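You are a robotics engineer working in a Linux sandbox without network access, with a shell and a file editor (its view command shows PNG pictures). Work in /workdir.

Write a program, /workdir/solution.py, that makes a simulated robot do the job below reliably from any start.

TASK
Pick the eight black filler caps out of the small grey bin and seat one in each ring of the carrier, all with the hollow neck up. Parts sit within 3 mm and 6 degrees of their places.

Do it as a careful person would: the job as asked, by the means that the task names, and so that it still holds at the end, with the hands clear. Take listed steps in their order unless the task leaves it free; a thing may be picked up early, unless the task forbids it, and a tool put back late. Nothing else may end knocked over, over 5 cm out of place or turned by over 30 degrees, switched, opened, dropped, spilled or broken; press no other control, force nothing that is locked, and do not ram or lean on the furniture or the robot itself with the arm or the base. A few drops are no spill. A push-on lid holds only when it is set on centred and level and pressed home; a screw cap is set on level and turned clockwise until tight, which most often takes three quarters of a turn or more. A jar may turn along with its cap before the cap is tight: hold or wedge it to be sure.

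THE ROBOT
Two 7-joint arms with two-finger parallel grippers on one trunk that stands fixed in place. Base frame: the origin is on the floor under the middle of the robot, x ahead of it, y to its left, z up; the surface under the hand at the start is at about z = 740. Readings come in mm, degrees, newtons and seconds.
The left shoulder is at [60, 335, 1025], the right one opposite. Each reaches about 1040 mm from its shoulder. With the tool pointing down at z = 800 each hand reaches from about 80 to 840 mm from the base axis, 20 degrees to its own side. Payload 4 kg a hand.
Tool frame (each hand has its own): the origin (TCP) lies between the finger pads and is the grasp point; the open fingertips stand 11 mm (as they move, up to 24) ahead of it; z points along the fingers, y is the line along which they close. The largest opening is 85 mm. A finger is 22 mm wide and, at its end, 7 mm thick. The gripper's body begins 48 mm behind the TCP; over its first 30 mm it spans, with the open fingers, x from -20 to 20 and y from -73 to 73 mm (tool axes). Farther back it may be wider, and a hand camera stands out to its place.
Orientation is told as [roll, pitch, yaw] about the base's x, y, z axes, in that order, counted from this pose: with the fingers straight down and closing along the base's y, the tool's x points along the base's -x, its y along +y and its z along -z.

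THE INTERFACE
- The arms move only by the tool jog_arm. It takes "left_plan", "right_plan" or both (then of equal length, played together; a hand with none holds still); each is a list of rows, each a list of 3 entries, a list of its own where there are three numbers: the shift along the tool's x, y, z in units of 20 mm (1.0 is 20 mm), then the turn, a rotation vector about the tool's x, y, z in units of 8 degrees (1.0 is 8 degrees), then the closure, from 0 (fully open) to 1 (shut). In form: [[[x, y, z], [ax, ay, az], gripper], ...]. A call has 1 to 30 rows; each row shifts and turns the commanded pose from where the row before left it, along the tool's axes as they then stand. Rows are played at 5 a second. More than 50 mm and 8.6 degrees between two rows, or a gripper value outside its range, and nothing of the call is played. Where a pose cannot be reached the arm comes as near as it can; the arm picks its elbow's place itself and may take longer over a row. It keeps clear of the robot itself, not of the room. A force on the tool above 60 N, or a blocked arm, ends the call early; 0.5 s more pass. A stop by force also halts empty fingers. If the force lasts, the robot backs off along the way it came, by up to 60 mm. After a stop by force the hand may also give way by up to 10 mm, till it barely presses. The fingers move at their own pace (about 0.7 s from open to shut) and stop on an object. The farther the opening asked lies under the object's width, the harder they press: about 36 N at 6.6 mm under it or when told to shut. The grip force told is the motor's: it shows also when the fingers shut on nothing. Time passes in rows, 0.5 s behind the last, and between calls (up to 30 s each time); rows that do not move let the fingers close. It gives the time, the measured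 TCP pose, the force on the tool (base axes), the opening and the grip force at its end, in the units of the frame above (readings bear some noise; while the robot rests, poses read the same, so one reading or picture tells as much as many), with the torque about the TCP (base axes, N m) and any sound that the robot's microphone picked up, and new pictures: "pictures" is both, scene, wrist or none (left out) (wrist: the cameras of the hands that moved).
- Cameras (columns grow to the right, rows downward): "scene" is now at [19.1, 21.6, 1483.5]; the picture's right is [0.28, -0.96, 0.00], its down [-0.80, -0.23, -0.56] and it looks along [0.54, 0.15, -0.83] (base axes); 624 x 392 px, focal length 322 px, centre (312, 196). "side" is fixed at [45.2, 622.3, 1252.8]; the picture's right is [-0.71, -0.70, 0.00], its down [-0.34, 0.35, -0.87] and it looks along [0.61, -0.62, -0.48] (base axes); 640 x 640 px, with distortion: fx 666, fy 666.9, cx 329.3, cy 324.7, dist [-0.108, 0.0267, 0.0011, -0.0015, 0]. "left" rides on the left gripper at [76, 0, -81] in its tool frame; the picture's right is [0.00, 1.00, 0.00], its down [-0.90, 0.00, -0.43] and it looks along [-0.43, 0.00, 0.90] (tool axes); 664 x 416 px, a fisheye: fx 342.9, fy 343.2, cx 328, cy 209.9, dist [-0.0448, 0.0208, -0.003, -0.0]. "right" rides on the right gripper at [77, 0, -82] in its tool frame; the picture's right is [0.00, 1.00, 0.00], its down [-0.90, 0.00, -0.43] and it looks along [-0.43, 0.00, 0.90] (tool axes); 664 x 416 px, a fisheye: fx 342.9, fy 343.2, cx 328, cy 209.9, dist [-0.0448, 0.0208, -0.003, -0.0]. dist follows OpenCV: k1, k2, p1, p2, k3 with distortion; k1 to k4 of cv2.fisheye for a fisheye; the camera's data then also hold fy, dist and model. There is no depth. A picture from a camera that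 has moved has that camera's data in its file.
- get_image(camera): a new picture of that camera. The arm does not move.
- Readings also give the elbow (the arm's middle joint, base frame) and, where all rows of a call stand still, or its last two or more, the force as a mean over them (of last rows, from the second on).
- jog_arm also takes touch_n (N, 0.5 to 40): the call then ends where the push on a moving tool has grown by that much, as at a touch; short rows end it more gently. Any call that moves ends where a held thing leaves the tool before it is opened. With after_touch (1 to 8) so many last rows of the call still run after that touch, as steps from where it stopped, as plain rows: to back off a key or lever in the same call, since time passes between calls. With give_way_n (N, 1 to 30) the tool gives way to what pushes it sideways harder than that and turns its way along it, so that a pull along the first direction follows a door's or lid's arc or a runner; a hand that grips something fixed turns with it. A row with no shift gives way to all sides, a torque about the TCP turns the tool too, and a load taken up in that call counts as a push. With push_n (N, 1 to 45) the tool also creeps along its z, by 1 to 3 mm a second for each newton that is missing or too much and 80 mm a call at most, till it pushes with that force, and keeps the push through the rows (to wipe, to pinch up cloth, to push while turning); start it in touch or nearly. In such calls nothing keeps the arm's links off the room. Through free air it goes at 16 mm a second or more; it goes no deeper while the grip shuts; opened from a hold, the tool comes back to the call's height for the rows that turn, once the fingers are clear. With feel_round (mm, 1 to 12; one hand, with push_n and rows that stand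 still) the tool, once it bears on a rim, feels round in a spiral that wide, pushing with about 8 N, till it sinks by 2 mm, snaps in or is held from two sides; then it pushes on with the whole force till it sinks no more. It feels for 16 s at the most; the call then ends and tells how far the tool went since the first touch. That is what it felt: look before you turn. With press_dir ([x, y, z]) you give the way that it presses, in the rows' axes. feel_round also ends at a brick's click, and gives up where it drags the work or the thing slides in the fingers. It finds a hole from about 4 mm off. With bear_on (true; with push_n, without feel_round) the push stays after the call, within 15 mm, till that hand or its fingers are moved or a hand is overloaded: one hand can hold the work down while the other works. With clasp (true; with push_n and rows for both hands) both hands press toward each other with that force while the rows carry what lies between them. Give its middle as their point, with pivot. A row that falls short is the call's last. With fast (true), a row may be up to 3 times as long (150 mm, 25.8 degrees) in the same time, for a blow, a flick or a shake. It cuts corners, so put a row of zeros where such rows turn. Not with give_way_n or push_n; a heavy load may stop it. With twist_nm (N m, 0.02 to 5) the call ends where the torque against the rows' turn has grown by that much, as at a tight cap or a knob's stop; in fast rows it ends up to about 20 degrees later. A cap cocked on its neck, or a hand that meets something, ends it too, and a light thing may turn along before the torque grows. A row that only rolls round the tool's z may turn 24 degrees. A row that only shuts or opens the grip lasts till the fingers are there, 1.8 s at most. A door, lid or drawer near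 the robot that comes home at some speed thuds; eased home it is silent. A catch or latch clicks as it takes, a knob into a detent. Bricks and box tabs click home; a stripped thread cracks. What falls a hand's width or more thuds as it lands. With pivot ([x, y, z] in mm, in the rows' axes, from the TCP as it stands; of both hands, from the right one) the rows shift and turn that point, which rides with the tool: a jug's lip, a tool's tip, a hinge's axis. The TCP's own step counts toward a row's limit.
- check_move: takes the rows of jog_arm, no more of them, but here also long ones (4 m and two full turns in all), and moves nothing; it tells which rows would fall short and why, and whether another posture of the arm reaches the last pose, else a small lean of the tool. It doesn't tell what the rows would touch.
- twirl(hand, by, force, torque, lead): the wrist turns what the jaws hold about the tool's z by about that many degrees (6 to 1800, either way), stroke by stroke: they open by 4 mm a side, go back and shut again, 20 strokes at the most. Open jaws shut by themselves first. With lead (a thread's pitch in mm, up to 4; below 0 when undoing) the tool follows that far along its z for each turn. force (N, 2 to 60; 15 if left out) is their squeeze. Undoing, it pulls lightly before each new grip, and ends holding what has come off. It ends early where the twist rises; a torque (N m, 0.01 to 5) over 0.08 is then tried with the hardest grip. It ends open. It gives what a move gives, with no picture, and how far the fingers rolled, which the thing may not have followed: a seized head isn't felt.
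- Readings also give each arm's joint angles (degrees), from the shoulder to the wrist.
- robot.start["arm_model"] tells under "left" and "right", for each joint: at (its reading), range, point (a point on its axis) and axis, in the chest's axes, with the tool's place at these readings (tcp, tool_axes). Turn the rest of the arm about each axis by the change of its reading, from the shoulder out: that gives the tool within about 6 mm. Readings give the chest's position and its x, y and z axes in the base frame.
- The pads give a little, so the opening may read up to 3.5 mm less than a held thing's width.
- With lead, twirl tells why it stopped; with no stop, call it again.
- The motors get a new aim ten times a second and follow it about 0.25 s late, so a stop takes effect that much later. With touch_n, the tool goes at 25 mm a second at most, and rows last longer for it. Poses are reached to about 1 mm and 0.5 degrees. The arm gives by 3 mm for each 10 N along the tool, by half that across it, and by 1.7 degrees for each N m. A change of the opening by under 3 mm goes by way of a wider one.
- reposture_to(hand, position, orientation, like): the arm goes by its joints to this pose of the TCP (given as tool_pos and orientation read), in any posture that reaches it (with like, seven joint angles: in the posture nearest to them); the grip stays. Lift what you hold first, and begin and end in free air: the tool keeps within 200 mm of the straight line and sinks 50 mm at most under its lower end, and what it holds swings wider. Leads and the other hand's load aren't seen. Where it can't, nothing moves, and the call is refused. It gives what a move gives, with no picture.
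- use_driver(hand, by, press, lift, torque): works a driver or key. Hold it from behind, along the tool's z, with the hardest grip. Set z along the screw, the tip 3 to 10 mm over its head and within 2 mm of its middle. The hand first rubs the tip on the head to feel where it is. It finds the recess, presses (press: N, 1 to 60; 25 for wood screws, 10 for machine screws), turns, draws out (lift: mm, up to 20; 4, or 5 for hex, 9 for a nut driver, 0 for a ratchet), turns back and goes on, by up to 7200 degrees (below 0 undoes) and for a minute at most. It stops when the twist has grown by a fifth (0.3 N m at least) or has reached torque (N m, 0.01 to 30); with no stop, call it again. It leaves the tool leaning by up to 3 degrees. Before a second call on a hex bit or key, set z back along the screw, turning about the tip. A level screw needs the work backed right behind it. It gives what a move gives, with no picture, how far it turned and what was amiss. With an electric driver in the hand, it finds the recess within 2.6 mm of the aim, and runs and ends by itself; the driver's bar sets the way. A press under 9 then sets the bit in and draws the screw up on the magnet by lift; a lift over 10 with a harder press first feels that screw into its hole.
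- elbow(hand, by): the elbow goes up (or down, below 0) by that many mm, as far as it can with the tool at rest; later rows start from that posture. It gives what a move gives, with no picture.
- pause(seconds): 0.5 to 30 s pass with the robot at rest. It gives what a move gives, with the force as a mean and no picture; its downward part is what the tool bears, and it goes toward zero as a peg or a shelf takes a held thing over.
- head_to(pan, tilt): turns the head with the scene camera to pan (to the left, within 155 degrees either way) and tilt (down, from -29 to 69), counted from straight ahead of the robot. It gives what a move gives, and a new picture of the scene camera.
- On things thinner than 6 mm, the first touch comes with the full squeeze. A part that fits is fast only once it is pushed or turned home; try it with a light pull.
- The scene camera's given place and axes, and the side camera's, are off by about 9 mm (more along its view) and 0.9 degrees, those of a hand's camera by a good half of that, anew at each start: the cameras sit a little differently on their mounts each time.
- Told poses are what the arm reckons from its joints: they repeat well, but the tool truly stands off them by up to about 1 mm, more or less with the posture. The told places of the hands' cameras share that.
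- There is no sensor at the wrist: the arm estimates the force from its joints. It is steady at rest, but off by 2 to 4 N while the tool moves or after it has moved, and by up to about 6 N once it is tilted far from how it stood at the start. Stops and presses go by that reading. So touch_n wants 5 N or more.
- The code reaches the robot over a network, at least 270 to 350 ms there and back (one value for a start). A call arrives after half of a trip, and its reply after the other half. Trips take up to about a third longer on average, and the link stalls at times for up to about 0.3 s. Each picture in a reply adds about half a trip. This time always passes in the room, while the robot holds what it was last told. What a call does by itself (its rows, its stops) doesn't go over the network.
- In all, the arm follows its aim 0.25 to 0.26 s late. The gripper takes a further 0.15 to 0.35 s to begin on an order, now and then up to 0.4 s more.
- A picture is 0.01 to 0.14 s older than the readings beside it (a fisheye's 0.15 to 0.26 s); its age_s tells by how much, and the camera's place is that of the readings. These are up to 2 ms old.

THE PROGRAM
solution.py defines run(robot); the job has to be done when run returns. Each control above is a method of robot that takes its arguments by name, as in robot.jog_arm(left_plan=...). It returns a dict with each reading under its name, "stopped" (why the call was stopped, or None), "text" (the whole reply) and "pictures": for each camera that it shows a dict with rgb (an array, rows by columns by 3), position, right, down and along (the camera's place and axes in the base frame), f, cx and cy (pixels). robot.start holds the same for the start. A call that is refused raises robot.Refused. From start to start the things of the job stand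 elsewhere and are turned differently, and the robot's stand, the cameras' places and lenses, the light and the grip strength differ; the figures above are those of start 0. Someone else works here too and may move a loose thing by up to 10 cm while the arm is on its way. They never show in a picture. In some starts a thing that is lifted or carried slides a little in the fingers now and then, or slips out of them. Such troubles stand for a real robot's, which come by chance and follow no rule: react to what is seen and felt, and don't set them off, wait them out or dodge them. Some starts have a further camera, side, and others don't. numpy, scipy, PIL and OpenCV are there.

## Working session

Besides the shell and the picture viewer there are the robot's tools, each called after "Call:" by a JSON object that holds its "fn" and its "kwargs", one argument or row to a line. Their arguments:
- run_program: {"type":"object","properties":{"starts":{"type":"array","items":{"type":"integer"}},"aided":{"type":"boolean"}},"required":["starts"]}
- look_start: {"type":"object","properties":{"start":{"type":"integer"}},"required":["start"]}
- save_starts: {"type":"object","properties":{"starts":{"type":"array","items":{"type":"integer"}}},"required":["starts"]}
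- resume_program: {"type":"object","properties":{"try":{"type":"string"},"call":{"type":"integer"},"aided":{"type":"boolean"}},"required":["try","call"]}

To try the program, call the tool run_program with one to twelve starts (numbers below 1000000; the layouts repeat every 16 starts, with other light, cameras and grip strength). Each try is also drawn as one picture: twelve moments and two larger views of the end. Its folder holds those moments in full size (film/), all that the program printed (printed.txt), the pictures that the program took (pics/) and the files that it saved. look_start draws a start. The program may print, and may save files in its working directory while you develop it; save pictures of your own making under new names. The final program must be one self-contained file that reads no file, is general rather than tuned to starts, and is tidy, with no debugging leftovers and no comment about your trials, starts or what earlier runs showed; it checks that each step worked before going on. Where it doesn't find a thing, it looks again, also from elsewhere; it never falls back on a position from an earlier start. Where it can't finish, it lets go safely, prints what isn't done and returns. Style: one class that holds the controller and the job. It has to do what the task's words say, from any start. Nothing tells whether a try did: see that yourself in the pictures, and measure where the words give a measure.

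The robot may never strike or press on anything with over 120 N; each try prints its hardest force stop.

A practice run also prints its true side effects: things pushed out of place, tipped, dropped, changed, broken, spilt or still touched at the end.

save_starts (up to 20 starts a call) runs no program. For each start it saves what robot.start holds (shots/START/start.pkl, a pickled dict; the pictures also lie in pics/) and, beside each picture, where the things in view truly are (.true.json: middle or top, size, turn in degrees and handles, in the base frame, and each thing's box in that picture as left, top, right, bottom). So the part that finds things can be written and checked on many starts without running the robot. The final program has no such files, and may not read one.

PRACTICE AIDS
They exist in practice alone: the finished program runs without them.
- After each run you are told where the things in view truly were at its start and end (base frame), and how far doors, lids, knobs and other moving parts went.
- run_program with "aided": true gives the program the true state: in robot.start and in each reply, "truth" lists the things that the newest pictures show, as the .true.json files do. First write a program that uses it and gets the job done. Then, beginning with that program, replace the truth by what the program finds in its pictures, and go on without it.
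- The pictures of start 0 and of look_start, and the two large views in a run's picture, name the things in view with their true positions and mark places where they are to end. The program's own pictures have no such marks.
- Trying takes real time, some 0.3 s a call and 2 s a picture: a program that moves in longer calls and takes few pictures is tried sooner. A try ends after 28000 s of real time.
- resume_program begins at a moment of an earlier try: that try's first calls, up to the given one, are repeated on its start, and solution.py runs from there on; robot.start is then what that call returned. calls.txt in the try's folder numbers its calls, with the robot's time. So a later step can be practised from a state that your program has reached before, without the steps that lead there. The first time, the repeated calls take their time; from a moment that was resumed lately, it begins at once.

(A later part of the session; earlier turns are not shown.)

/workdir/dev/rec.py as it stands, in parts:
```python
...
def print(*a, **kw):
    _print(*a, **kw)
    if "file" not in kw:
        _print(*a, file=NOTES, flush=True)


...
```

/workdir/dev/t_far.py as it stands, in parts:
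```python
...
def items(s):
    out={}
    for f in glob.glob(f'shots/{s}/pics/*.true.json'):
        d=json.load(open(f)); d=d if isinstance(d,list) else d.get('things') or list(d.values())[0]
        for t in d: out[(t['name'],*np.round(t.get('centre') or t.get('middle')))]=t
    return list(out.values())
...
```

```bash
cd /workdir; sed -n 1,330p src/p3_do.py
```

```text
    def all_but_perch(self, perch):
        return [item for item in self.things() if distance(item.pose, self.seat_pose(perch)) > 20]

    def neck_seen(self, perch, views):
        """How plainly, up to 1, the mouth and the boss of a seated cap are seen at a perch."""
        return traced(views, thing(CAP, self.seat_pose(perch)), inside_only=True)

    def perch_empty(self, perch, views):
        """Whether light ground, and not the shine of a cap, is plainly seen at a perch."""
        seat, others = self.seat_pose(perch), self.all_but_perch(perch)
        middle = np.vstack([circle(0, 0, FLANGE_HIGH, radius, 12) for radius in (5, 12)])
        points, light = to_world(seat, middle[:, :3]), []
        for view in views:
            if distance(view.pose, seat) < 520:
                levels = sample(view.grey, project(view, points[in_sight(view, points, others)]))
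                light += list((levels > 0.3 * np.percentile(view.grey, 80))
                              & (self.neck_seen(perch, [view]) < 0.39))
        return len(light) >= 10 and np.mean(light) > 0.6

    def cap_seated(self, ring, view):
        """Whether a view from close by shows a cap that sits level in a ring, neck up."""
        seat, others = self.seat_pose(ring), self.all_but_perch(ring)
        cap = thing(CAP, seat)
        self.adjust([(cap, [view], SEATED_PLAY)], (4, 3, 2, 2), others)
        scores, counts = support([view], cap, others)
        return (counts[1] >= 16 and scores[1] > PLAIN and scores[2] > 0.37
                and distance(cap.pose, seat) < 2.8 and axis_angle(cap.pose, seat) < 5)

    def follow_furniture(self, view):
        """Fit the carrier to a new view, and notice if it or the bin was moved."""
        things = self.things()
        for item in (self.carrier, self.bin):
            before, count = item.pose, len(visible_outline(view, item, things).points)
            if distance(view.pose, before) > 380 or count < 50:
                continue
            if item is self.carrier:
                self.adjust([(item, [view], STANDING_PLAY)], (4, 3, 2, 2), things)
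            if traced([view], item, things) < PLAIN - 8 / count or distance(before, item.pose) > 4:
                raise RuntimeError("the carrier or the bin is not where it was")

    def measure_hold(self, hand, views):
        """Find how the cap sits in the fingers, for it may have slid; tells if it is seen."""
        hold, things, tool = self.held[hand], self.things(), self.tool(hand)
        expected = tool @ hold.pose
        cap = thing(CAP, expected)
        for view in views:
            view.held[hand] = cap
        offsets = np.transpose(combinations(np.arange(-12, 13, 1.5), [0], np.arange(-12, 13, 1.5)))
        moves, pivot, ranking = offsets @ tool[:3, :3].T, shift(z=hold.grip.contact), []
        for tilt in range(-40, 41, 5):
            cap.pose = expected @ pivot @ turn(y=tilt) @ np.linalg.inv(pivot)
            scores = np.hstack([edge_score(view, visible_outline(view, cap, things), 1.2, moves)
                                for view in views])
            scores = (scores.sum(1) / (scores.shape[1] + 10) - 0.003 * abs(tilt)
                      - 0.005 * np.linalg.norm(offsets, axis=1))
            ranking.append((scores.max(), shift(*moves[scores.argmax()]) @ cap.pose))
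        trials = []
        for pose, play, handicap in ((expected, HELD_PLAY, 0.0),
                                     (max(ranking, key=lambda trial: trial[0])[1], SLID_PLAY, 0.1)):
            cap.pose = pose
            self.adjust([(cap, views, play)], (4, 3, 2, 2), things, axes=tool)
            trials.append((traced(views, cap, things) - handicap, cap.pose))
        score, cap.pose = max(trials, key=lambda trial: trial[0])
        if score < 0.3:
            cap.pose, hold.usable = expected, False
        hold.pose = np.linalg.inv(tool) @ cap.pose
        return hold.usable

    def survey(self):
        """Look at the table from above, from more places while a cap or a way to it is missing."""
        searching = not (self.caps or self.held or len(self.filled) == len(RINGS))
        occupied = self.filled | self.doubtful
        for hand in HANDS:
            if self.closure[hand] == 1.0 and hand not in self.held:
                self.set_opening(hand, RIB.opening)
            self.lift(hand)
        self.views = [] if self.calibrated else [
            self.view_of(hand, self.robot.start["pictures"][hand]) for hand in HANDS]
        for x, y, yaw in LOOKOUTS:
            for hand in HANDS:
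                try:
                    if SIDE[hand] * self.tool(OTHER[hand])[1, 3] > y - 330:
                        self.park(OTHER[hand])
                    self.travel(hand, shift(x, SIDE[hand] * y, self.table_z + 280)
                                @ turn(z=SIDE[hand] * (yaw - 180)) @ turn(y=-25) @ turn(z=180)
                                @ POINTING_DOWN)
                except RuntimeError as trouble:
                    print(f"Looking from where the {hand} hand is: {trouble}.")
                self.look(hand)
            self.surveyed = self.take_stock()
            missing = len(RINGS) - len(self.filled) - len(self.caps) - len(self.held)
            if missing <= 0:
                self.doubtful &= occupied
            if (self.surveyed and missing <= (0 if searching else len(self.doubtful))
                    and (self.held or not self.caps or self.plan_pick(self.caps))):
                break
        if not self.surveyed:
            raise RuntimeError("the carrier and the bin are not found")

    def take_stock(self):
        """Find all things in the views at hand; tells whether carrier and bin are found."""
        pads = [] if self.calibrated else [self.find_pads(hand) for hand in HANDS]
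        seats = [self.seat_pose(ring) for ring in self.filled]
        known = self.calibrated and (self.carrier.pose, self.bin.pose)
        if not (known and self.fit_furniture(known, self.views, pads)
                or self.fit_furniture(self.search_furniture(self.views), self.views, pads)):
            return False
        self.table_z = self.bin.pose[2, 3] = self.carrier.pose[2, 3]
        for view in self.views:
            self.map_obstacles(view)
        self.filled = {ring for ring in range(len(RINGS)) for seat in seats
                       if distance(self.seat_pose(ring), seat) < 25
                       and max(self.neck_seen(ring, [view]) for view in self.views) > 0.5}
        self.doubtful = set()
        self.doubtful = {perch for perch in range(len(PERCHES))
                         if perch not in self.filled and not self.perch_empty(perch, self.views)}
        for view in self.views[::-1]:
            self.find_caps(view)
        if pads:
            fits = [(item, self.views, STANDING_PLAY) for item in (self.carrier, self.bin)]
            fits += [(cap, cap.views, LYING_PLAY) for cap in self.caps if len(cap.views) > 1]
            self.adjust(fits + pads, (3, 2, 2), self.things(), mounts=True)
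        self.calibrated = True
        return True

    # Planning

    def clearance(self, tools, opening, hold=None, but=None):
        """How far the hand, and a cap in it, keeps from everything known at each of tools."""
        spheres = hand_spheres(opening)
        if hold:
            spheres = np.vstack([spheres, np.append(hold.pose[:3, 3], FLANGE_R + 2)])
        points, radii = to_world(tools, spheres[:, :3]), spheres[:, 3]
        gaps = points[..., 2] - self.table_z
        low = gaps - radii < 110
        obstacles = [item for item in self.things() if item is not but]
        obstacles += [thing(CARRIER_BASE, self.carrier.pose)] if self.carrier else []
        for item in obstacles:
            form = CAP_BULK if item.form is CAP else item.form
            apart = np.linalg.norm(points - item.pose[:3, 3], axis=-1) - radii - form.size
            near = low & (apart < 25)
            gaps[near] = np.minimum(gaps[near], gap_to(form, item.pose, points[near]))
        # The instruction card leans back against the wall, so there is room over its foot.
        leaning = 0.35 * (points[..., 2] - self.table_z)
        points[..., 0] = np.maximum(points[..., 0] - leaning, FLOOR_WITHIN)
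        return (np.minimum(gaps, self.free_room[cell_of(points)] - CELL) - radii).min(-1)

    def effort(self, hand, tools):
        """What it costs an arm to take up each of tools; infinite where it cannot."""
        angles, room = postures(self.arms[hand], tools)
        cost = np.abs(angles - self.angles(hand)).max(1) / 150 + np.maximum(20 - room, 0) / 12
        failures = sum((np.abs(tools[:, :3, 1] @ missed[:3, 1]) > 0.9)
                       & (distance(tools, missed) < 25) for missed in self.misses)
        cost += np.where(failures < 3, 6 * failures, np.inf)
        other = self.arms[OTHER[hand]]
        parked = np.vstack(arm_points(other, postures(other, self.parking(OTHER[hand]))[0]))
        gaps = cdist(arm_points(self.arms[hand], angles).reshape(-1, 3), parked)
        return np.where((room > 4) & (gaps.reshape(len(tools), -1).min(1) > ARM_GAP), cost, np.inf)

    def parking(self, hand):
        """The poses in which a hand may wait at its own side."""
        return shift(*PARKING[hand], self.table_z + 180) @ turn(z=[180, 0]) @ POINTING_DOWN

    def raised(self, tools):
        return shift(z=np.maximum(self.table_z + TRAVEL_HEIGHT - tools[..., 2, 3], 0)) @ tools

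    def open_rings(self):
        """The empty rings of the row that is being filled; the row farther off comes first."""
        rows = sorted((range(4), range(4, 8)), key=lambda row: (
            -len(self.filled & set(row)), -sum(self.seat_pose(ring)[0, 3] for ring in row)))
        rows = [[ring for ring in row if ring not in self.filled | self.doubtful
                 and all(distance(cap.pose, self.seat_pose(ring)) > 55 for cap in self.caps)]
                for row in rows]
        return rows[0] or rows[1]

    def seating_tilts(self, hand):
        """For each tilt of a hold by the neck, whether the hand reaches an open ring with it."""
        seats = np.array([self.seat_pose(ring) for ring in self.open_rings() or range(len(RINGS))])
        index, spins, tilts = combinations(range(len(seats)), range(0, 360, 45), NECK.tilts)
        tools = self.raised(seats[index] @ turn(z=spins) @ grasp_pose(NECK, tilts))
        fine = np.isfinite(self.effort(hand, tools)) & (self.clearance(tools, NECK.opening) > 5)
        return {tilt: fine[tilts == tilt].any() for tilt in NECK.tilts}

    def plan_pick(self, caps, hands=HANDS):
        """The cheapest way to take one of caps, or None."""
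        seating = {hand: self.seating_tilts(hand) for hand in HANDS if caps}
        best = None
        for cap in caps:
            for grip in ([NECK] if cap.pose[2, 2] > 0.7 else [FLANGE, RIB]) + LIPS:
                if best and best.cost < grip.cost + 1:
                    continue
                spins, tilts = combinations(grip.spins, grip.tilts)
                tools = cap.pose @ turn(z=spins) @ grasp_pose(grip, tilts)
                steep = axis_angle(tools, POINTING_DOWN) < 42
                tools, tilts = tools[steep], tilts[steep]
                if len(tools) == 0:
                    continue
                high = self.raised(backed_off(tools, APPROACH))
                way = [high] + [backed_off(tools, length) for length in (22, 10, 0)]
                gap = np.min([self.clearance(poses, grip.opening, but=cap) for poses in way]
                             + [self.clearance(tools, grip.width, but=cap) + 1], 0)
                fits = gap > (-0.5 if grip is LIPS[-1] else 2)
                cost = (grip.cost + np.where(fits, np.maximum(9 - gap, 0) ** 2 / 8, np.inf)
                        + (axis_angle(tools, POINTING_DOWN) / 35) ** 2
                        + (np.minimum(np.abs(tilts), 40) / 30) ** 2)
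                eyes = (backed_off(tools, APPROACH) @ self.mounts["left"] - cap.pose)[:, :3, 3]
                # Seen head-on a cap shines, and edge-on its rib hides its outline.
                head_on = np.abs(unit(eyes) @ cap.pose[:3, 2])
                cost += 0.8 * (head_on > 0.955) + 2.5 * (head_on < 0.25)
                for hand in hands:
                    if grip is NECK:
                        direct = np.array([seating[hand][tilt] for tilt in tilts])
                    else:
                        direct = any(seating[OTHER[hand]].values())
                    total = (cost + self.effort(hand, tools) + self.effort(hand, high)
                             + 5 * (1 - direct))
                    i = total.argmin()
                    if total[i] < (best.cost if best else np.inf):
                        best = SimpleNamespace(
                            cost=total[i], cap=cap, hand=hand, grip=grip, tilt=tilts[i],
                            grasp=np.linalg.inv(cap.pose) @ tools[i], high=high[i])
        return best

    def plan_setting(self, hand, targets, costs=0.0):
        """The index of the best of the poses for the held cap, or None."""
        hold = self.held[hand]
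        tools = targets @ np.linalg.inv(hold.pose)
        costs = costs + (axis_angle(tools, POINTING_DOWN) / 35) ** 2
        fine = np.isfinite(costs) & (axis_angle(tools, POINTING_DOWN) < 50)
        if not fine.any():
            return None
        tools, high = tools[fine], self.raised(tools[fine])
        gap = np.minimum(self.clearance(tools, hold.grip.opening),
                         self.clearance(high, hold.grip.opening))
        costs = (costs[fine] + self.effort(hand, tools) + self.effort(hand, high)
                 + np.where(gap > 0.5, 0, np.inf))
        return np.flatnonzero(fine)[costs.argmin()] if np.isfinite(costs.min()) else None

    def plan_handover(self, giver):
        """The giver's tool pose, and the taker's grasp and tilt, for passing a cap on."""
        taker, hold = OTHER[giver], self.held[giver]
        x, y, z, yaw, spin = combinations((420, 480), (-60, 0, 60), (160, 210), (-30, 0, 30),
                                          range(0, 360, 45))
        caps = shift(x, y, self.table_z + z) @ turn(z=yaw) @ turn(90 * SIDE[giver]) @ turn(z=spin)
        gives = caps @ np.linalg.inv(hold.pose)
        costs = (self.effort(giver, gives) + self.effort(giver, gives @ shift(z=-STANDOFF))
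                 + z / 100 - gives[:, 2, 0])
        for poses in (gives, gives @ shift(z=-STANDOFF)):
            costs[self.clearance(poses, hold.grip.opening, hold) < 20] = np.inf
        order = np.argsort(costs)[:80]
        seating, plans = self.seating_tilts(taker), []
        for cross, tilt in zip(*combinations((-90, 90), (-20, 0, 20))):
            grasp = turn(z=cross) @ grasp_pose(NECK, tilt)
            own = hand_spheres(hold.grip.opening)
            other = hand_spheres(NECK.opening)
            apart = cdist(own[:, :3], to_world(hold.pose @ grasp, other[:, :3]))
            if (apart - own[:, 3:] - other[:, 3]).min() < 5:
                continue
            total = costs[order] + (tilt / 30) ** 2 + 5 * (not seating[tilt])
            for poses in (caps[order] @ grasp, caps[order] @ shift(z=STANDOFF) @ grasp):
                total = total + self.effort(taker, poses)
                total[self.clearance(poses, NECK.opening) < 20] = np.inf
            plans.append((total.min(), gives[order[total.argmin()]], grasp, tilt))
        plans = [plan for plan in plans if np.isfinite(plan[0])]
        return min(plans, key=lambda plan: plan[0])[1:] if plans else None

    def route(self, hand, start, goal, depth=3):
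        """Joint angles to pass, goal included, so that the hand stays high and clear."""
        arm, angles = self.arms[hand], np.linspace(start, goal, 17)
        tools = forward(arm, angles)[0]
        line = np.linspace(tools[0], tools[-1], 17)
        gaps = self.clearance(tools, self.opening(hand), self.held.get(hand))
        if (line[:, 2, 3].min() - tools[:, 2, 3].min() < 35 and distance(tools, line).max() < 120
                and gaps.min() > min(12, gaps[0] - 2, gaps[-1] - 2)):
            return [goal]
        back, up = combinations((30, 90, -20), (15, 60, 110))
        middles = shift(*(line[8] - tools[8])[:3, 3]) @ shift(-back, 0, up) @ tools[8]
        vias, short = inverse(arm, middles, angles[[8] * len(middles)], 10)
        gaps = self.clearance(middles, self.opening(hand), self.held.get(hand))
        costs = np.where((short < 3) & (joint_room(arm, vias) > 0),
                         np.maximum(30 - gaps, 0) + np.hypot(back - 30, up) / 10, np.inf)
        if depth == 0 or np.isinf(costs.min()):
            raise RuntimeError(f"no free way for the {hand} hand")
        via = vias[costs.argmin()]
        return self.route(hand, start, via, depth - 1) + self.route(hand, via, goal, depth - 1)

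    # Moving

    def take(self, reply):
        """Keep a reply's readings, and notice a cap that has left the fingers."""
        self.now = reply
        for hand, hold in list(self.held.items()):
            hold.usable &= abs(self.opening(hand) - hold.grip.width) < 7
            if self.opening(hand) < 1.5:
                del self.held[hand]
                raise RuntimeError(f"a cap slipped out of the {hand} hand")

    def glide(self, hand, *goals, step=45.0, **guard):
        """Move along straight lines; gives how far from the last goal the tool ends."""
        pose, rows = self.tool(hand), []
        for goal in goals:
            for each in straight_path(pose, goal, step):
                rows.append([(to_local(pose, each[:3, 3]) / 20).tolist(),
                             (turn_between(pose, each) / 8).tolist(), self.closure[hand]])
                pose = each
        for first in range(0, len(rows), 30):
            self.take(self.robot.jog_arm(**{hand + "_plan": rows[first:first + 30]}, **guard,
                                         pictures="none"))
            if self.now["stopped"]:
                break
        return distance(self.tool(hand), pose)

    def set_opening(self, hand, opening):
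        self.closure[hand] = max(1 - opening / FULL_OPENING, 0.0)
        self.glide(hand, self.tool(hand))

    def lift(self, hand):
        tool = self.tool(hand)
        if distance(tool, self.raised(tool)) > 8:
            self.glide(hand, self.raised(tool), step=20.0)

    def swing(self, hand, angles, pose):
        """Go to a pose by the joints or, where that is refused, along the same way by rows."""
        try:
            self.take(self.robot.reposture_to(
                hand=hand, position=pose[:3, 3].tolist(),
                orientation=roll_pitch_yaw(pose).tolist(), like=angles.tolist()))
        except self.robot.Refused:
            way = forward(self.arms[hand], np.linspace(self.angles(hand), angles, 9)[1:-1])[0]
```

```bash
cd /workdir; sed -n 331,800p src/p3_do.py
```

```text
            self.glide(hand, *way, pose, step=25.0)

    def travel(self, hand, goal):
        """Go to a pose in free air, elbow up."""
        arm = self.arms[hand]
        (angles,), (room,) = postures(arm, goal[None])
        if room < 0:
            raise RuntimeError(f"the {hand} hand cannot reach where it is to go")
        self.lift(hand)
        if np.abs(angles - self.angles(hand)).max() < 25 and distance(self.tool(hand), goal) < 60:
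            self.glide(hand, goal)
        else:
            for via in self.route(hand, self.angles(hand), angles):
                self.swing(hand, via, goal if via is angles else forward(arm, via[None])[0][0])
                if self.now["stopped"]:
                    break
        if distance(self.tool(hand), goal) > 4:
            raise RuntimeError(f"the {hand} hand stopped on its way")

    def park(self, hand):
        poses = self.parking(hand)
        if distance(self.tool(hand), poses[0]) > 30:
            self.travel(hand, poses[self.effort(hand, poses).argmin()])

    # The steps of the job

    def grasp(self, hand, grip, tilt):
        """Shut the fingers; the cap is held if they stop at the right width."""
        self.set_opening(hand, 0.0)
        if not max(grip.width - 4, 2) < self.opening(hand) < grip.width + 2.5:
            self.set_opening(hand, max(grip.opening, self.opening(hand) + 8))
            raise RuntimeError(f"the {hand} hand did not get hold of the cap")
        pose = np.linalg.inv(grasp_pose(grip, tilt))
        self.held[hand] = SimpleNamespace(grip=grip, pose=pose, usable=grip not in LIPS)
        self.aim = None

    def release(self, hand):
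        self.aim = None
        self.set_opening(hand, max(self.held.pop(hand).grip.opening, self.opening(hand) + 8))

    def look_at(self, hand, cap):
        """Look again at a cap and its surroundings; gives the cap as now seen, or None."""
        view = self.look(hand)
        self.follow_furniture(view)
        self.find_caps(view)
        near = [each for each in self.caps if distance(each.pose, cap.pose) < 33]
        if near and traced([view], near[0], self.backdrop()) > PLAIN:
            return self.learn_cap(near[0].pose[:3, 3], near) or near[0]
        self.caps = [each for each in self.caps if distance(each.pose, cap.pose) >= 33]
        return None

    def go_above(self, plan):
        self.aim = plan.cap.pose @ plan.grasp
        self.park(OTHER[plan.hand])
        self.travel(plan.hand, plan.high)
        self.set_opening(plan.hand, plan.grip.opening)

    def take_up(self, plan, pose):
        """Go down to the cap at a pose and grasp it."""
        tool = pose @ plan.grasp
        if self.glide(plan.hand, backed_off(tool, 35), tool, step=5.0, touch_n=10.0) > 3:
            raise RuntimeError("the fingers met something on the way to a cap")
        self.grasp(plan.hand, plan.grip, plan.tilt)
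        self.caps = [cap for cap in self.caps if distance(cap.pose, pose) > 20]

    def draw_out(self, hand, pose, idle):
        """Lift a cap off the carrier. One that has sunk into a ring is rolled out over the rim."""
        start, lean = self.tool(hand), unit(pose[:2, 2])
        sunk = pose[2, 2] > 0.3 and pose[2, 3] < self.table_z + SEAT_Z + 2
        rim = shift(*(pose[:2, 3] + RING_WALL_R * lean), self.table_z + RING_HIGH)
        rolls = turn(*np.outer((-lean[1], lean[0]), (28, 20, 12)))
        rolls = rim @ rolls @ np.linalg.inv(rim) @ start
        free = self.clearance(rolls, self.opening(hand)) > 0
        reached = postures(self.arms[hand], rolls)[1] > -ELBOW_MARGIN
        rolled = next(iter(rolls[sunk & free & reached]), start)
        short = self.glide(hand, rolled, shift(z=16) @ rolled, step=2.0, touch_n=22.0)
        if short > 8 or self.now[hand + "_force"][2] < idle - 6.5:
            self.glide(hand, rolled, start, step=2.0, touch_n=22.0)
            self.release(hand)
            self.aim = start
            raise RuntimeError("a cap is caught in a ring")
        self.lift(hand)

    def pick(self):
        """Take a loose cap, unless the looks on the way call for another plan."""
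        plan = self.plan_pick(self.caps)
        if plan is None:
            self.caps = []
            raise RuntimeError("no loose cap is found within reach")
        hand, grip = plan.hand, plan.grip
        self.go_above(plan)
        cap = self.look_at(hand, plan.cap)
        plan = self.plan_pick([cap], [hand]) if cap else None
        if plan is None:
            return
        self.aim = cap.pose @ plan.grasp
        if plan.grip is not grip:
            self.set_opening(hand, plan.grip.opening)
        if np.linalg.norm(turn_between(self.tool(hand), plan.high)) > 20:
            self.travel(hand, plan.high)
        self.glide(hand, plan.high, backed_off(self.aim, APPROACH), step=25.0)
        seen = self.look_at(hand, cap)
        if seen and distance(seen.pose, cap.pose) < 6 and axis_angle(seen.pose, cap.pose) < 12:
            self.take_up(plan, aligned(seen.pose, cap.pose))
            self.lift(hand)

    def turn_over(self, giver):
        """Pass the cap to the other hand, which takes it by the neck."""
        taker, plan = OTHER[giver], self.plan_handover(giver)
        if plan is None:
            self.held[giver].usable = False
            return
        give, grasp, tilt = plan
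        self.aim = give
        self.set_opening(taker, NECK.opening)
        self.travel(giver, give)
        self.travel(taker, give @ self.held[giver].pose @ shift(z=STANDOFF) @ grasp)
        back = {giver: self.tool(giver) @ shift(z=-STANDOFF), taker: self.tool(taker)}
        try:
            if not self.measure_hold(giver, [self.look(hand) for hand in HANDS]):
                raise RuntimeError("the cap that is to be passed on is not plainly seen")
            cap = self.tool(giver) @ self.held[giver].pose
            if self.glide(taker, *cap @ shift(z=[40, 0]) @ grasp, step=5.0, touch_n=10.0) > 3:
                raise RuntimeError("the hands touched in passing a cap")
            self.grasp(taker, NECK, tilt)
        except RuntimeError:
            self.glide(taker, back[taker], step=20.0)
            self.park(taker)
            raise
        self.release(giver)
        try:
            self.glide(giver, back[giver], step=20.0)
        finally:
            self.park(giver)

    def seat(self, hand):
        """Set the cap into an open ring, unless the looks on the way call for another plan."""
        hold = self.held[hand]
        rings, spins = combinations(self.open_rings(), range(0, 360, 15))
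        seats = np.array([self.seat_pose(ring) for ring in rings]) @ turn(z=spins)
        from_other = np.linalg.norm(seats[:, :3, 3] - self.arms[OTHER[hand]].points[1], axis=1)
        best = self.plan_setting(hand, seats, -from_other / 100)
        if best is None:
            hold.usable = False
            return
        ring, self.aim = rings[best], seats[best] @ np.linalg.inv(hold.pose)
        self.park(OTHER[hand])
        self.travel(hand, self.raised(self.aim))
        for above, below, step in ((50, 24, 5.0), (15, -0.7, 2.5)):
            view = self.look(hand)
            seen = self.measure_hold(hand, [view])
            if not seen or self.plan_setting(hand, seats[[best]]) is None:
                return
            self.follow_furniture(view)
            tool = self.seat_pose(ring) @ turn(z=spins[best]) @ np.linalg.inv(hold.pose)
            if self.glide(hand, *shift(z=[above, below]) @ tool, step=step, touch_n=9.0) > 5.5:
                self.doubtful.add(ring)
                hold.usable = False
                return
        self.release(hand)
        self.lift(hand)
        (self.filled if self.cap_seated(ring, self.look(hand)) else self.doubtful).add(ring)
        self.surveyed = len(self.filled) < len(RINGS)  # a last look at it all

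    def inspect(self, perch):
        """Look closely at a perch from three sides, and take a cap that lies wrongly on it."""
        self.doubtful.remove(perch)
        spins, tilts = combinations(range(0, 360, 30), NECK.tilts)
        tools = self.raised(self.seat_pose(perch) @ turn(z=spins) @ grasp_pose(NECK, tilts))
        costs = np.array([self.effort(hand, tools) + (tilts / 20) ** 2 for hand in HANDS])
        costs[:, self.clearance(tools, NECK.opening) < 10] = np.inf
        views, seated = [], 0
        while len(views) < 3 and np.isfinite(costs.min()):
            which, best = np.unravel_index(costs.argmin(), costs.shape)
            hand = HANDS[which]
            costs[:, np.cos(np.radians(spins - spins[best])) > 0.4] = np.inf
            self.park(OTHER[hand])
            self.travel(hand, tools[best])
            self.set_opening(hand, NECK.opening)
            views.append(self.look(hand))
            self.follow_furniture(views[-1])
            if self.perch_empty(perch, views[-1:]):
                return
            seated += perch < len(RINGS) and self.cap_seated(perch, views[-1])
            if seated == 2:  # from one side alone, a leaning cap can look level
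                self.filled.add(perch)
                return
        cap = self.identify_on_perch(perch, views) if views else None
        plan = cap and self.plan_pick([cap])
        if not plan:
            raise RuntimeError("there is no way to take what lies askew on the carrier")
        self.go_above(plan)
        idle = self.now[plan.hand + "_force"][2]
        self.take_up(plan, cap.pose)
        self.draw_out(plan.hand, cap.pose, idle)

    def room_at(self, places):
        """How far points on the table are from everything known."""
        things = self.things() + [thing(CARRIER_BASE, self.carrier.pose)]
        return np.min([self.free_room[cell_of(places)] * self.table_seen[cell_of(places)]]
                      + [gap_to(item.form, item.pose, places + (0, 0, 20)) for item in things], 0)

    def put_down(self, hand):
        """Set the held cap on a free part of the table that both hands reach well."""
        x, y = combinations(range(340, 660, 30), range(-300, 301, 30))
        places = shift(x, y, self.table_z)
        room = self.room_at(places[:, :3, 3])
        costs = np.hypot(x - 480, y) / 100 + np.maximum(85 - room, 0) / 10
        costs[room <= 45] = np.inf
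        index, rest, yaw = combinations(np.argsort(costs)[:4], range(len(RESTS)), range(0, 360, 30))
        lean, height = np.array([each[:2] for each in RESTS])[rest].T
        targets = np.vstack([places[index] @ shift(z=height) @ turn(z=yaw) @ turn(y=way * lean)
                             for way in (1, -1)])
        costs = np.tile(costs[index] + 3 * np.maximum(rest - 1, 0), 2)
        best = self.plan_setting(hand, targets, costs)
        if best is None:
            raise RuntimeError("there is no place to put the cap down")
        target, self.aim = targets[best], targets[best] @ np.linalg.inv(self.held[hand].pose)
        self.park(OTHER[hand])
        self.travel(hand, self.raised(self.aim))
        view = self.look(hand)
        self.measure_hold(hand, [view])
        self.find_caps(view)
        if any(distance(cap.pose, target) < 70 for cap in self.caps):
            return
        tool = target @ np.linalg.inv(self.held[hand].pose)
        if self.glide(hand, *shift(z=[45, -3]) @ tool, step=4.0, touch_n=8.0) > 20:
            raise RuntimeError("something is in the way of putting the cap down")
        self.release(hand)
        self.caps.append(thing(CAP, target))
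        self.lift(hand)
        self.views = []
        self.find_caps(self.look(hand))

    def step(self):
        """Do what is next."""
        if self.aim is not None:
            self.aim, self.misses = None, self.misses + [self.aim]
        hand = next(iter(self.held), None)
        if not self.surveyed:
            self.survey()
        elif hand and not (self.held[hand].usable and self.open_rings()):
            self.put_down(hand)
        elif hand and self.held[hand].grip is NECK:
            self.seat(hand)
        elif hand:
            self.turn_over(hand)
        elif self.doubtful:
            self.inspect(min(self.doubtful))
        else:
            self.pick()

    def clear_away(self):
        """Put down what is still held, and move both hands out of the way."""
        for action, hands in ((self.put_down, list(self.held)), (self.park, HANDS)):
            for hand in hands:
                try:
                    action(hand)
                except (RuntimeError, self.robot.Refused) as trouble:
                    print(f"In clearing the {hand} hand away: {trouble}.")

    def work(self):
        troubles = 0
        for _ in range(MOST_STEPS):
            try:
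                self.step()
            except (RuntimeError, self.robot.Refused) as trouble:
                print(f"Looking again: {trouble}.")
                self.surveyed, troubles = False, troubles + 1
            if self.surveyed and len(self.filled) == len(RINGS) or troubles > MOST_TROUBLES:
                break
        self.clear_away()
        if len(self.filled) < len(RINGS):
            print(f"Not done: {len(RINGS) - len(self.filled)} rings are not seen to hold a cap.")
        else:
            print("Done: all caps were seen to sit in their rings.")


def run(robot):
    CapSeater(robot).work()
```

Call:
{"fn": "run_program", "kwargs": {
  "starts": [1036,1037,1038,1039,1040,1041,1042,1043,1044,1045,1046,1047],
  "aided": false
}}

```text
start 1036: the program ran to its end; ended at 586 s after 259 calls; force stops 0; side effects: none; picture: runs/038_start1036/film.png
truly, at the start (base frame, mm): ring carrier middle [543.0, 95.0, 772.0], turned 14.0 degrees; black filler cap middle [538.0, -172.0, 762.0], turned -70.0 degrees; black filler cap middle [401.0, -220.0, 757.0], turned 109.0 degrees; black filler cap middle [534.0, -350.0, 762.0], turned 160.0 degrees; black filler cap middle [621.0, -209.0, 762.0], turned 70.0 degrees; black filler cap middle [629.0, -307.0, 762.0], turned -140.0 degrees; black filler cap middle [710.0, -171.0, 762.0], turned -20.0 degrees; black filler cap middle [706.0, -258.0, 762.0], turned 115.0 degrees; black filler cap middle [740.0, -440.0, 757.0], turned -84.0 degrees; small parts bin middle [622.0, -260.0, 770.0], turned -90.0 degrees
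truly, at the end (base frame, mm): ring carrier middle [543.0, 95.0, 772.0], turned 14.0 degrees; black filler cap middle [442.0, 5.0, 803.0], turned -30.0 degrees; black filler cap middle [489.0, 148.0, 803.0], turned 64.0 degrees; black filler cap middle [566.0, 167.0, 803.0], turned -81.0 degrees; black filler cap middle [520.0, 24.0, 803.0], turned 57.0 degrees; black filler cap middle [597.0, 42.0, 803.0], turned -124.0 degrees; black filler cap middle [412.0, 128.0, 803.0], turned 54.0 degrees; black filler cap middle [675.0, 62.0, 803.0], turned 29.0 degrees; black filler cap middle [645.0, 187.0, 803.0], turned 106.0 degrees; small parts bin middle [622.0, -260.0, 770.0], turned -90.0 degrees
Done: all caps were seen to sit in their rings.

start 1037: the program ran to its end; ended at 586 s after 269 calls; force stops 0; side effects: none; picture: runs/038_start1037/film.png
truly, at the start (base frame, mm): ring carrier middle [633.0, 373.0, 772.0], turned 105.0 degrees; black filler cap middle [588.0, -22.0, 762.0], turned -70.0 degrees; black filler cap middle [487.0, -82.0, 757.0], turned 22.0 degrees; black filler cap middle [584.0, -200.0, 762.0], turned 160.0 degrees; black filler cap middle [671.0, -60.0, 762.0], turned 70.0 degrees; black filler cap middle [678.0, -158.0, 762.0], turned -140.0 degrees; black filler cap middle [760.0, -21.0, 762.0], turned -20.0 degrees; black filler cap middle [756.0, -108.0, 762.0], turned 115.0 degrees; black filler cap middle [758.0, -198.0, 762.0], turned 50.0 degrees; small parts bin middle [672.0, -110.0, 770.0], turned -90.0 degrees
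truly, at the end (base frame, mm): ring carrier middle [633.0, 373.0, 772.0], turned 105.0 degrees; black filler cap middle [684.0, 428.0, 803.0], turned -15.0 degrees; black filler cap middle [725.0, 273.0, 803.0], turned -12.0 degrees; black filler cap middle [601.0, 240.0, 803.0], turned -75.0 degrees; black filler cap middle [665.0, 505.0, 803.0], turned 76.0 degrees; black filler cap middle [580.0, 318.0, 803.0], turned -60.0 degrees; black filler cap middle [560.0, 396.0, 803.0], turned 162.0 degrees; black filler cap middle [705.0, 351.0, 803.0], turned 141.0 degrees; black filler cap middle [541.0, 473.0, 803.0], turned 13.0 degrees
Done: all caps were seen to sit in their rings.

start 1038: the program ran to its end; ended at 548 s after 240 calls; force stops 0; side effects: none; picture: runs/038_start1038/film.png
truly, at the start (base frame, mm): ring carrier middle [563.0, 159.0, 772.0], turned 126.0 degrees; black filler cap middle [538.0, -172.0, 762.0], turned -70.0 degrees; black filler cap middle [543.0, -264.0, 762.0], turned 25.0 degrees; black filler cap middle [534.0, -350.0, 762.0], turned 160.0 degrees; black filler cap middle [621.0, -209.0, 762.0], turned 70.0 degrees; black filler cap middle [629.0, -307.0, 762.0], turned -140.0 degrees; black filler cap middle [710.0, -171.0, 762.0], turned -20.0 degrees; black filler cap middle [706.0, -258.0, 762.0], turned 115.0 degrees; black filler cap middle [580.0, -448.0, 757.0], turned 178.0 degrees; small parts bin middle [622.0, -260.0, 770.0], turned -90.0 degrees
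truly, at the end (base frame, mm): ring carrier middle [563.0, 159.0, 772.0], turned 126.0 degrees; black filler cap middle [638.0, 164.0, 803.0], turned 52.0 degrees; black filler cap middle [488.0, 153.0, 803.0], turned 70.0 degrees; black filler cap middle [581.0, 25.0, 803.0], turned -114.0 degrees; black filler cap middle [685.0, 99.0, 803.0], turned -10.0 degrees; black filler cap middle [544.0, 294.0, 803.0], turned -47.0 degrees; black filler cap middle [535.0, 89.0, 803.0], turned -14.0 degrees; black filler cap middle [590.0, 229.0, 803.0], turned -84.0 degrees; black filler cap middle [440.0, 218.0, 803.0], turned 50.0 degrees; small parts bin middle [622.0, -260.0, 770.0], turned -90.0 degrees
Done: all caps were seen to sit in their rings.

start 1039: the program ran to its end; ended at 872 s after 353 calls; force stops 0; side effects: none; picture: runs/038_start1039/film.png
truly, at the start (base frame, mm): ring carrier middle [563.0, 249.0, 772.0], turned 91.0 degrees; black filler cap middle [538.0, -72.0, 762.0], turned -70.0 degrees; black filler cap middle [382.0, -106.0, 757.0], turned 118.0 degrees; black filler cap middle [534.0, -250.0, 762.0], turned 160.0 degrees; black filler cap middle [621.0, -109.0, 762.0], turned 70.0 degrees; black filler cap middle [629.0, -207.0, 762.0], turned -140.0 degrees; black filler cap middle [660.0, 25.0, 757.0], turned -66.0 degrees; black filler cap middle [706.0, -158.0, 762.0], turned 115.0 degrees; black filler cap middle [726.0, -259.0, 762.0], turned -119.0 degrees; small parts bin middle [622.0, -160.0, 770.0], turned -90.0 degrees; leaflet middle [892.0, 49.0, 873.0], turned -92.0 degrees
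truly, at the end (base frame, mm): ring carrier middle [563.0, 249.0, 772.0], turned 91.0 degrees; black filler cap middle [628.0, 210.0, 803.0], turned -59.0 degrees; black filler cap middle [498.0, 368.0, 803.0], turned 119.0 degrees; black filler cap middle [502.0, 128.0, 803.0], turned -134.0 degrees; black filler cap middle [630.0, 131.0, 803.0], turned -37.0 degrees; black filler cap middle [627.0, 290.0, 803.0], turned -68.0 degrees; black filler cap middle [501.0, 207.0, 803.0], turned -127.0 degrees; black filler cap middle [625.0, 370.0, 803.0], turned -53.0 degrees; black filler cap middle [499.0, 288.0, 803.0], turned 172.0 degrees; small parts bin middle [622.0, -160.0, 770.0], turned -90.0 degrees
Looking again: a cap slipped out of the left hand.
Done: all caps were seen to sit in their rings.

start 1040: the program ran to its end; ended at 719 s after 297 calls; force stops 0; side effects: none; picture: runs/038_start1040/film.png
truly, at the start (base frame, mm): ring carrier middle [588.0, 221.0, 772.0], turned 22.0 degrees; black filler cap middle [588.0, -22.0, 762.0], turned -70.0 degrees; black filler cap middle [593.0, -114.0, 762.0], turned 25.0 degrees; black filler cap middle [584.0, -200.0, 762.0], turned 160.0 degrees; black filler cap middle [671.0, -59.0, 762.0], turned 70.0 degrees; black filler cap middle [679.0, -157.0, 762.0], turned -140.0 degrees; black filler cap middle [791.0, -27.0, 762.0], turned 174.0 degrees; black filler cap middle [756.0, -108.0, 762.0], turned 115.0 degrees; black filler cap middle [758.0, -198.0, 762.0], turned 50.0 degrees; small parts bin middle [672.0, -110.0, 770.0], turned -90.0 degrees
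truly, at the end (base frame, mm): ring carrier middle [588.0, 221.0, 772.0], turned 22.0 degrees; black filler cap middle [724.0, 207.0, 803.0], turned -44.0 degrees; black filler cap middle [676.0, 324.0, 803.0], turned -50.0 degrees; black filler cap middle [649.0, 177.0, 803.0], turned -88.0 degrees; black filler cap middle [501.0, 118.0, 803.0], turned 68.0 degrees; black filler cap middle [575.0, 147.0, 803.0], turned -128.0 degrees; black filler cap middle [528.0, 266.0, 803.0], turned 26.0 degrees; black filler cap middle [453.0, 236.0, 803.0], turned -173.0 degrees; black filler cap middle [602.0, 295.0, 803.0], turned -70.0 degrees
Looking again: a cap slipped out of the right hand.
Done: all caps were seen to sit in their rings.

start 1041: the program ran to its end; ended at 538 s after 238 calls; force stops 0; side effects: none; picture: runs/038_start1041/film.png
truly, at the start (base frame, mm): ring carrier middle [640.0, 290.0, 772.0], turned 177.0 degrees; black filler cap middle [588.0, -22.0, 762.0], turned -70.0 degrees; black filler cap middle [486.0, 123.0, 757.0], turned -96.0 degrees; black filler cap middle [584.0, -200.0, 762.0], turned 160.0 degrees; black filler cap middle [671.0, -60.0, 762.0], turned 70.0 degrees; black filler cap middle [678.0, -158.0, 762.0], turned -140.0 degrees; black filler cap middle [773.0, 116.0, 757.0], turned -37.0 degrees; black filler cap middle [756.0, -108.0, 762.0], turned 115.0 degrees; black filler cap middle [769.0, -307.0, 757.0], turned -67.0 degrees; small parts bin middle [672.0, -110.0, 770.0], turned -90.0 degrees
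truly, at the end (base frame, mm): ring carrier middle [640.0, 290.0, 772.0], turned 177.0 degrees; black filler cap middle [764.0, 347.0, 803.0], turned -20.0 degrees; black filler cap middle [677.0, 224.0, 803.0], turned 146.0 degrees; black filler cap middle [524.0, 359.0, 803.0], turned -61.0 degrees; black filler cap middle [684.0, 352.0, 803.0], turned 135.0 degrees; black filler cap middle [518.0, 232.0, 803.0], turned -64.0 degrees; black filler cap middle [756.0, 219.0, 803.0], turned -33.0 degrees; black filler cap middle [604.0, 356.0, 803.0], turned 123.0 degrees; black filler cap middle [598.0, 228.0, 803.0], turned 0.0 degrees
Done: all caps were seen to sit in their rings.

start 1042: the program ran to its end; ended at 557 s after 243 calls; force stops 0; side effects: none; picture: runs/038_start1042/film.png
truly, at the start (base frame, mm): ring carrier middle [612.0, 371.0, 772.0], turned -111.0 degrees; black filler cap middle [538.0, 28.0, 762.0], turned -70.0 degrees; black filler cap middle [842.0, -144.0, 757.0], turned -149.0 degrees; black filler cap middle [534.0, -150.0, 762.0], turned 160.0 degrees; black filler cap middle [621.0, -9.0, 762.0], turned 70.0 degrees; black filler cap middle [629.0, -107.0, 762.0], turned -140.0 degrees; black filler cap middle [710.0, 29.0, 762.0], turned -20.0 degrees; black filler cap middle [706.0, -58.0, 762.0], turned 115.0 degrees; black filler cap middle [481.0, -257.0, 757.0], turned 126.0 degrees; small parts bin middle [622.0, -60.0, 770.0], turned -90.0 degrees
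truly, at the end (base frame, mm): ring carrier middle [612.0, 371.0, 772.0], turned -111.0 degrees; black filler cap middle [686.0, 386.0, 803.0], turned -21.0 degrees; black filler cap middle [539.0, 355.0, 803.0], turned -168.0 degrees; black filler cap middle [630.0, 236.0, 803.0], turned -66.0 degrees; black filler cap middle [714.0, 461.0, 803.0], turned 157.0 degrees; black filler cap middle [511.0, 281.0, 803.0], turned -79.0 degrees; black filler cap middle [567.0, 430.0, 803.0], turned 128.0 degrees; black filler cap middle [657.0, 310.0, 803.0], turned 159.0 degrees; black filler cap middle [594.0, 505.0, 803.0], turned 177.0 degrees
Done: all caps were seen to sit in their rings.

start 1043: the program ran to its end; ended at 609 s after 265 calls; force stops 0; side effects: none; picture: runs/038_start1043/film.png
truly, at the start (base frame, mm): ring carrier middle [587.0, 321.0, 772.0], turned 73.0 degrees; black filler cap middle [538.0, -72.0, 762.0], turned -70.0 degrees; black filler cap middle [543.0, -164.0, 762.0], turned 25.0 degrees; black filler cap middle [534.0, -250.0, 762.0], turned 160.0 degrees; black filler cap middle [621.0, -109.0, 762.0], turned 70.0 degrees; black filler cap middle [629.0, -207.0, 762.0], turned -140.0 degrees; black filler cap middle [578.0, 65.0, 757.0], turned 140.0 degrees; black filler cap middle [706.0, -158.0, 762.0], turned 115.0 degrees; black filler cap middle [382.0, -269.0, 757.0], turned -117.0 degrees; small parts bin middle [622.0, -160.0, 770.0], turned -90.0 degrees
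truly, at the end (base frame, mm): ring carrier middle [587.0, 321.0, 772.0], turned 73.0 degrees; black filler cap middle [685.0, 417.0, 803.0], turned -18.0 degrees; black filler cap middle [514.0, 303.0, 803.0], turned 76.0 degrees; black filler cap middle [636.0, 263.0, 803.0], turned -61.0 degrees; black filler cap middle [611.0, 187.0, 803.0], turned -34.0 degrees; black filler cap middle [491.0, 226.0, 803.0], turned -45.0 degrees; black filler cap middle [562.0, 455.0, 803.0], turned -4.0 degrees; black filler cap middle [661.0, 340.0, 803.0], turned 155.0 degrees; black filler cap middle [538.0, 378.0, 803.0], turned -24.0 degrees; small parts bin middle [622.0, -160.0, 770.0], turned -90.0 degrees
Done: all caps were seen to sit in their rings.

start 1044: the program ran to its end; ended at 560 s after 248 calls; force stops 0; side effects: none; picture: runs/038_start1044/film.png
truly, at the start (base frame, mm): ring carrier middle [585.0, 224.0, 772.0], turned 163.0 degrees; black filler cap middle [588.0, -22.0, 762.0], turned -70.0 degrees; black filler cap middle [565.0, -309.0, 757.0], turned 102.0 degrees; black filler cap middle [584.0, -200.0, 762.0], turned 160.0 degrees; black filler cap middle [671.0, -59.0, 762.0], turned 70.0 degrees; black filler cap middle [679.0, -157.0, 762.0], turned -140.0 degrees; black filler cap middle [760.0, -21.0, 762.0], turned -20.0 degrees; black filler cap middle [756.0, -108.0, 762.0], turned 115.0 degrees; black filler cap middle [780.0, -299.0, 757.0], turned -89.0 degrees; small parts bin middle [672.0, -110.0, 770.0], turned -90.0 degrees
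truly, at the end (base frame, mm): ring carrier middle [585.0, 224.0, 772.0], turned 163.0 degrees; black filler cap middle [642.0, 273.0, 803.0], turned -32.0 degrees; black filler cap middle [681.0, 128.0, 803.0], turned -76.0 degrees; black filler cap middle [489.0, 321.0, 803.0], turned -61.0 degrees; black filler cap middle [718.0, 249.0, 803.0], turned 78.0 degrees; black filler cap middle [565.0, 297.0, 803.0], turned -61.0 degrees; black filler cap middle [451.0, 199.0, 803.0], turned -6.0 degrees; black filler cap middle [528.0, 175.0, 803.0], turned 164.0 degrees; black filler cap middle [605.0, 151.0, 803.0], turned 89.0 degrees
Done: all caps were seen to sit in their rings.

start 1045: the program ran to its end; ended at 541 s after 235 calls; force stops 0; side effects: none; picture: runs/038_start1045/film.png
truly, at the start (base frame, mm): ring carrier middle [604.0, 271.0, 772.0], turned 83.0 degrees; black filler cap middle [538.0, -72.0, 762.0], turned -70.0 degrees; black filler cap middle [394.0, -197.0, 757.0], turned 0.0 degrees; black filler cap middle [534.0, -250.0, 762.0], turned 160.0 degrees; black filler cap middle [621.0, -109.0, 762.0], turned 70.0 degrees; black filler cap middle [629.0, -207.0, 762.0], turned -140.0 degrees; black filler cap middle [854.0, -268.0, 757.0], turned -94.0 degrees; black filler cap middle [706.0, -158.0, 762.0], turned 115.0 degrees; black filler cap middle [598.0, -357.0, 757.0], turned -46.0 degrees; small parts bin middle [622.0, -160.0, 770.0], turned -90.0 degrees; leaflet middle [897.0, 61.0, 873.0], turned -90.0 degrees
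truly, at the end (base frame, mm): ring carrier middle [604.0, 271.0, 772.0], turned 83.0 degrees; black filler cap middle [673.0, 303.0, 803.0], turned -23.0 degrees; black filler cap middle [545.0, 319.0, 803.0], turned 84.0 degrees; black filler cap middle [653.0, 145.0, 803.0], turned -80.0 degrees; black filler cap middle [683.0, 383.0, 803.0], turned 84.0 degrees; black filler cap middle [663.0, 224.0, 803.0], turned -77.0 degrees; black filler cap middle [536.0, 240.0, 803.0], turned 107.0 degrees; black filler cap middle [527.0, 160.0, 803.0], turned -141.0 degrees; black filler cap middle [556.0, 398.0, 803.0], turned -17.0 degrees; small parts bin middle [622.0, -160.0, 770.0], turned -90.0 degrees
Done: all caps were seen to sit in their rings.

start 1046: the program ran to its end; ended at 547 s after 243 calls; force stops 0; side effects: none; picture: runs/038_start1046/film.png
truly, at the start (base frame, mm): ring carrier middle [593.0, 242.0, 772.0], turned 101.0 degrees; black filler cap middle [538.0, -72.0, 762.0], turned -70.0 degrees; black filler cap middle [504.0, -154.0, 762.0], turned -7.0 degrees; black filler cap middle [534.0, -250.0, 762.0], turned 160.0 degrees; black filler cap middle [621.0, -109.0, 762.0], turned 70.0 degrees; black filler cap middle [629.0, -207.0, 762.0], turned -140.0 degrees; black filler cap middle [737.0, -47.0, 762.0], turned 143.0 degrees; black filler cap middle [706.0, -158.0, 762.0], turned 115.0 degrees; black filler cap middle [708.0, -248.0, 762.0], turned 50.0 degrees; small parts bin middle [622.0, -160.0, 770.0], turned -90.0 degrees
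truly, at the end (base frame, mm): ring carrier middle [593.0, 242.0, 772.0], turned 101.0 degrees; black filler cap middle [649.0, 293.0, 803.0], turned -19.0 degrees; black filler cap middle [507.0, 347.0, 803.0], turned 175.0 degrees; black filler cap middle [678.0, 137.0, 803.0], turned -64.0 degrees; black filler cap middle [633.0, 372.0, 803.0], turned 86.0 degrees; black filler cap middle [663.0, 214.0, 803.0], turned -64.0 degrees; black filler cap middle [537.0, 189.0, 803.0], turned 131.0 degrees; black filler cap middle [553.0, 111.0, 803.0], turned 162.0 degrees; black filler cap middle [522.0, 268.0, 803.0], turned -125.0 degrees; small parts bin middle [622.0, -160.0, 770.0], turned -90.0 degrees
Done: all caps were seen to sit in their rings.

start 1047: the program ran to its end; ended at 557 s after 247 calls; force stops 0; side effects: none; picture: runs/038_start1047/film.png
truly, at the start (base frame, mm): ring carrier middle [585.0, 265.0, 772.0], turned -176.0 degrees; black filler cap middle [588.0, -22.0, 762.0], turned -70.0 degrees; black filler cap middle [488.0, -113.0, 757.0], turned 53.0 degrees; black filler cap middle [584.0, -200.0, 762.0], turned 160.0 degrees; black filler cap middle [671.0, -59.0, 762.0], turned 70.0 degrees; black filler cap middle [679.0, -157.0, 762.0], turned -140.0 degrees; black filler cap middle [910.0, -175.0, 757.0], turned 14.0 degrees; black filler cap middle [756.0, -108.0, 762.0], turned 115.0 degrees; black filler cap middle [758.0, -198.0, 762.0], turned 50.0 degrees; small parts bin middle [672.0, -110.0, 770.0], turned -90.0 degrees
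truly, at the end (base frame, mm): ring carrier middle [585.0, 265.0, 772.0], turned -176.0 degrees; black filler cap middle [709.0, 209.0, 803.0], turned -40.0 degrees; black filler cap middle [700.0, 338.0, 803.0], turned -85.0 degrees; black filler cap middle [549.0, 198.0, 803.0], turned -100.0 degrees; black filler cap middle [630.0, 204.0, 803.0], turned 80.0 degrees; black filler cap middle [469.0, 192.0, 803.0], turned -71.0 degrees; black filler cap middle [540.0, 325.0, 803.0], turned 78.0 degrees; black filler cap middle [460.0, 320.0, 803.0], turned -130.0 degrees; black filler cap middle [621.0, 332.0, 803.0], turned -160.0 degrees
Done: all caps were seen to sit in their rings.
```

```bash
cd /workdir; cat > /tmp/chk2.py <<'E'
import numpy as np
D={1036:((543,95,14),[(442,5),(489,148),(566,167),(520,24),(597,42),(412,128),(675,62),(645,187)]),
1037:((633,373,105),[(684,428),(725,273),(601,240),(665,505),(580,318),(560,396),(705,351),(541,473)]),
1038:((563,159,126),[(638,164),(488,153),(581,25),(685,99),(544,294),(535,89),(590,229),(440,218)]),
1039:((563,249,91),[(628,210),(498,368),(502,128),(630,131),(627,290),(501,207),(625,370),(499,288)]),
1040:((588,221,22),[(724,207),(676,324),(649,177),(501,118),(575,147),(528,266),(453,236),(602,295)]),
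1041:((640,290,177),[(764,347),(677,224),(524,359),(684,352),(518,232),(756,219),(604,356),(598,228)]),
1042:((612,371,-111),[(686,386),(539,355),(630,236),(714,461),(511,281),(567,430),(657,310),(594,505)]),
1043:((587,321,73),[(685,417),(514,303),(636,263),(611,187),(491,226),(562,455),(661,340),(538,378)]),
1044:((585,224,163),[(642,273),(681,128),(489,321),(718,249),(565,297),(451,199),(528,175),(605,151)]),
1045:((604,271,83),[(673,303),(545,319),(653,145),(683,383),(663,224),(536,240),(527,160),(556,398)]),
1046:((593,242,101),[(649,293),(507,347),(678,137),(633,372),(663,214),(537,189),(553,111),(522,268)]),
1047:((585,265,-176),[(709,209),(700,338),(549,198),(630,204),(469,192),(540,325),(460,320),(621,332)])}
R=np.array([(x,y) for y in(-64,64) for x in(-120,-40,40,120)],float)
for s,((x,y,a),C) in D.items():
    a=np.radians(a); W=R@np.array([[np.cos(a),np.sin(a)],[-np.sin(a),np.cos(a)]])+(x,y)
    d=np.linalg.norm(np.array(C)[:,None]-W,axis=2)
    print(s,'rings',len(set(d.argmin(1))),'max off %.1f'%d.min(1).max())
E
python3 /tmp/chk2.py; cat dev/ends.py; ls runs/038_start1039 runs/038_start1039/film
```

```text
1036 rings 8 max off 1.4
1037 rings 8 max off 1.5
1038 rings 8 max off 1.3
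1039 rings 8 max off 1.6
1040 rings 8 max off 1.5
1041 rings 8 max off 1.3
1042 rings 8 max off 2.0
1043 rings 8 max off 2.2
1044 rings 8 max off 1.2
1045 rings 8 max off 1.2
1046 rings 8 max off 1.7
1047 rings 8 max off 1.2
exec(open('/workdir/dev/lg.py').read())
import glob
for d in sorted(glob.glob(f'runs/{sys.argv[1]}_*')):
    L=load(d[5:]); last={}
    caps=[];car=None
    for name,kw,r in L[-50:]:
        if isinstance(r,str) or not r.get('pictures'): continue
        T=r.get('truth') or []
        c=[t for t in T if t['name']=='black filler cap']
        k=[t for t in T if t['name']=='ring carrier']
        if k: car=k[0]
        if len(c)>=len(caps): caps=c
    P=to_world(shift(*car['centre'][:2],0)@turn(z=car['yaw']),np.c_[RINGS,np.zeros(8)])[:,:2]
    e=[np.linalg.norm(P-np.array(t['centre'][:2]),axis=1).min() for t in caps]
    notes=open(d+'/notes.txt').read()
    print(d[5:],len(caps),'max off %.1f'%max(e),'tilts',min(t['tilt'] for t in caps),'troubles',notes.count('Looking again'),'HOLD',notes.count('HOLD'),'RING',notes.count('RING'),'INSPECT',notes.count('INSPECT'),'put_down',notes.count('put_down'),'REFUSED',notes.count('REFUSED'),'stopped',notes.count('stopped'),'reach',notes.count('out of reach'))
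runs/038_start1039:
calls.txt
film
film.png
pics
printed.txt
solution.py

runs/038_start1039/film:
00_0s.png
01_45s.png
02_85s.png
03_114s.png
04_145s.png
05_209s.png
06_261s.png
07_367s.png
08_454s.png
09_573s.png
10_819s.png
11_872s.png
```

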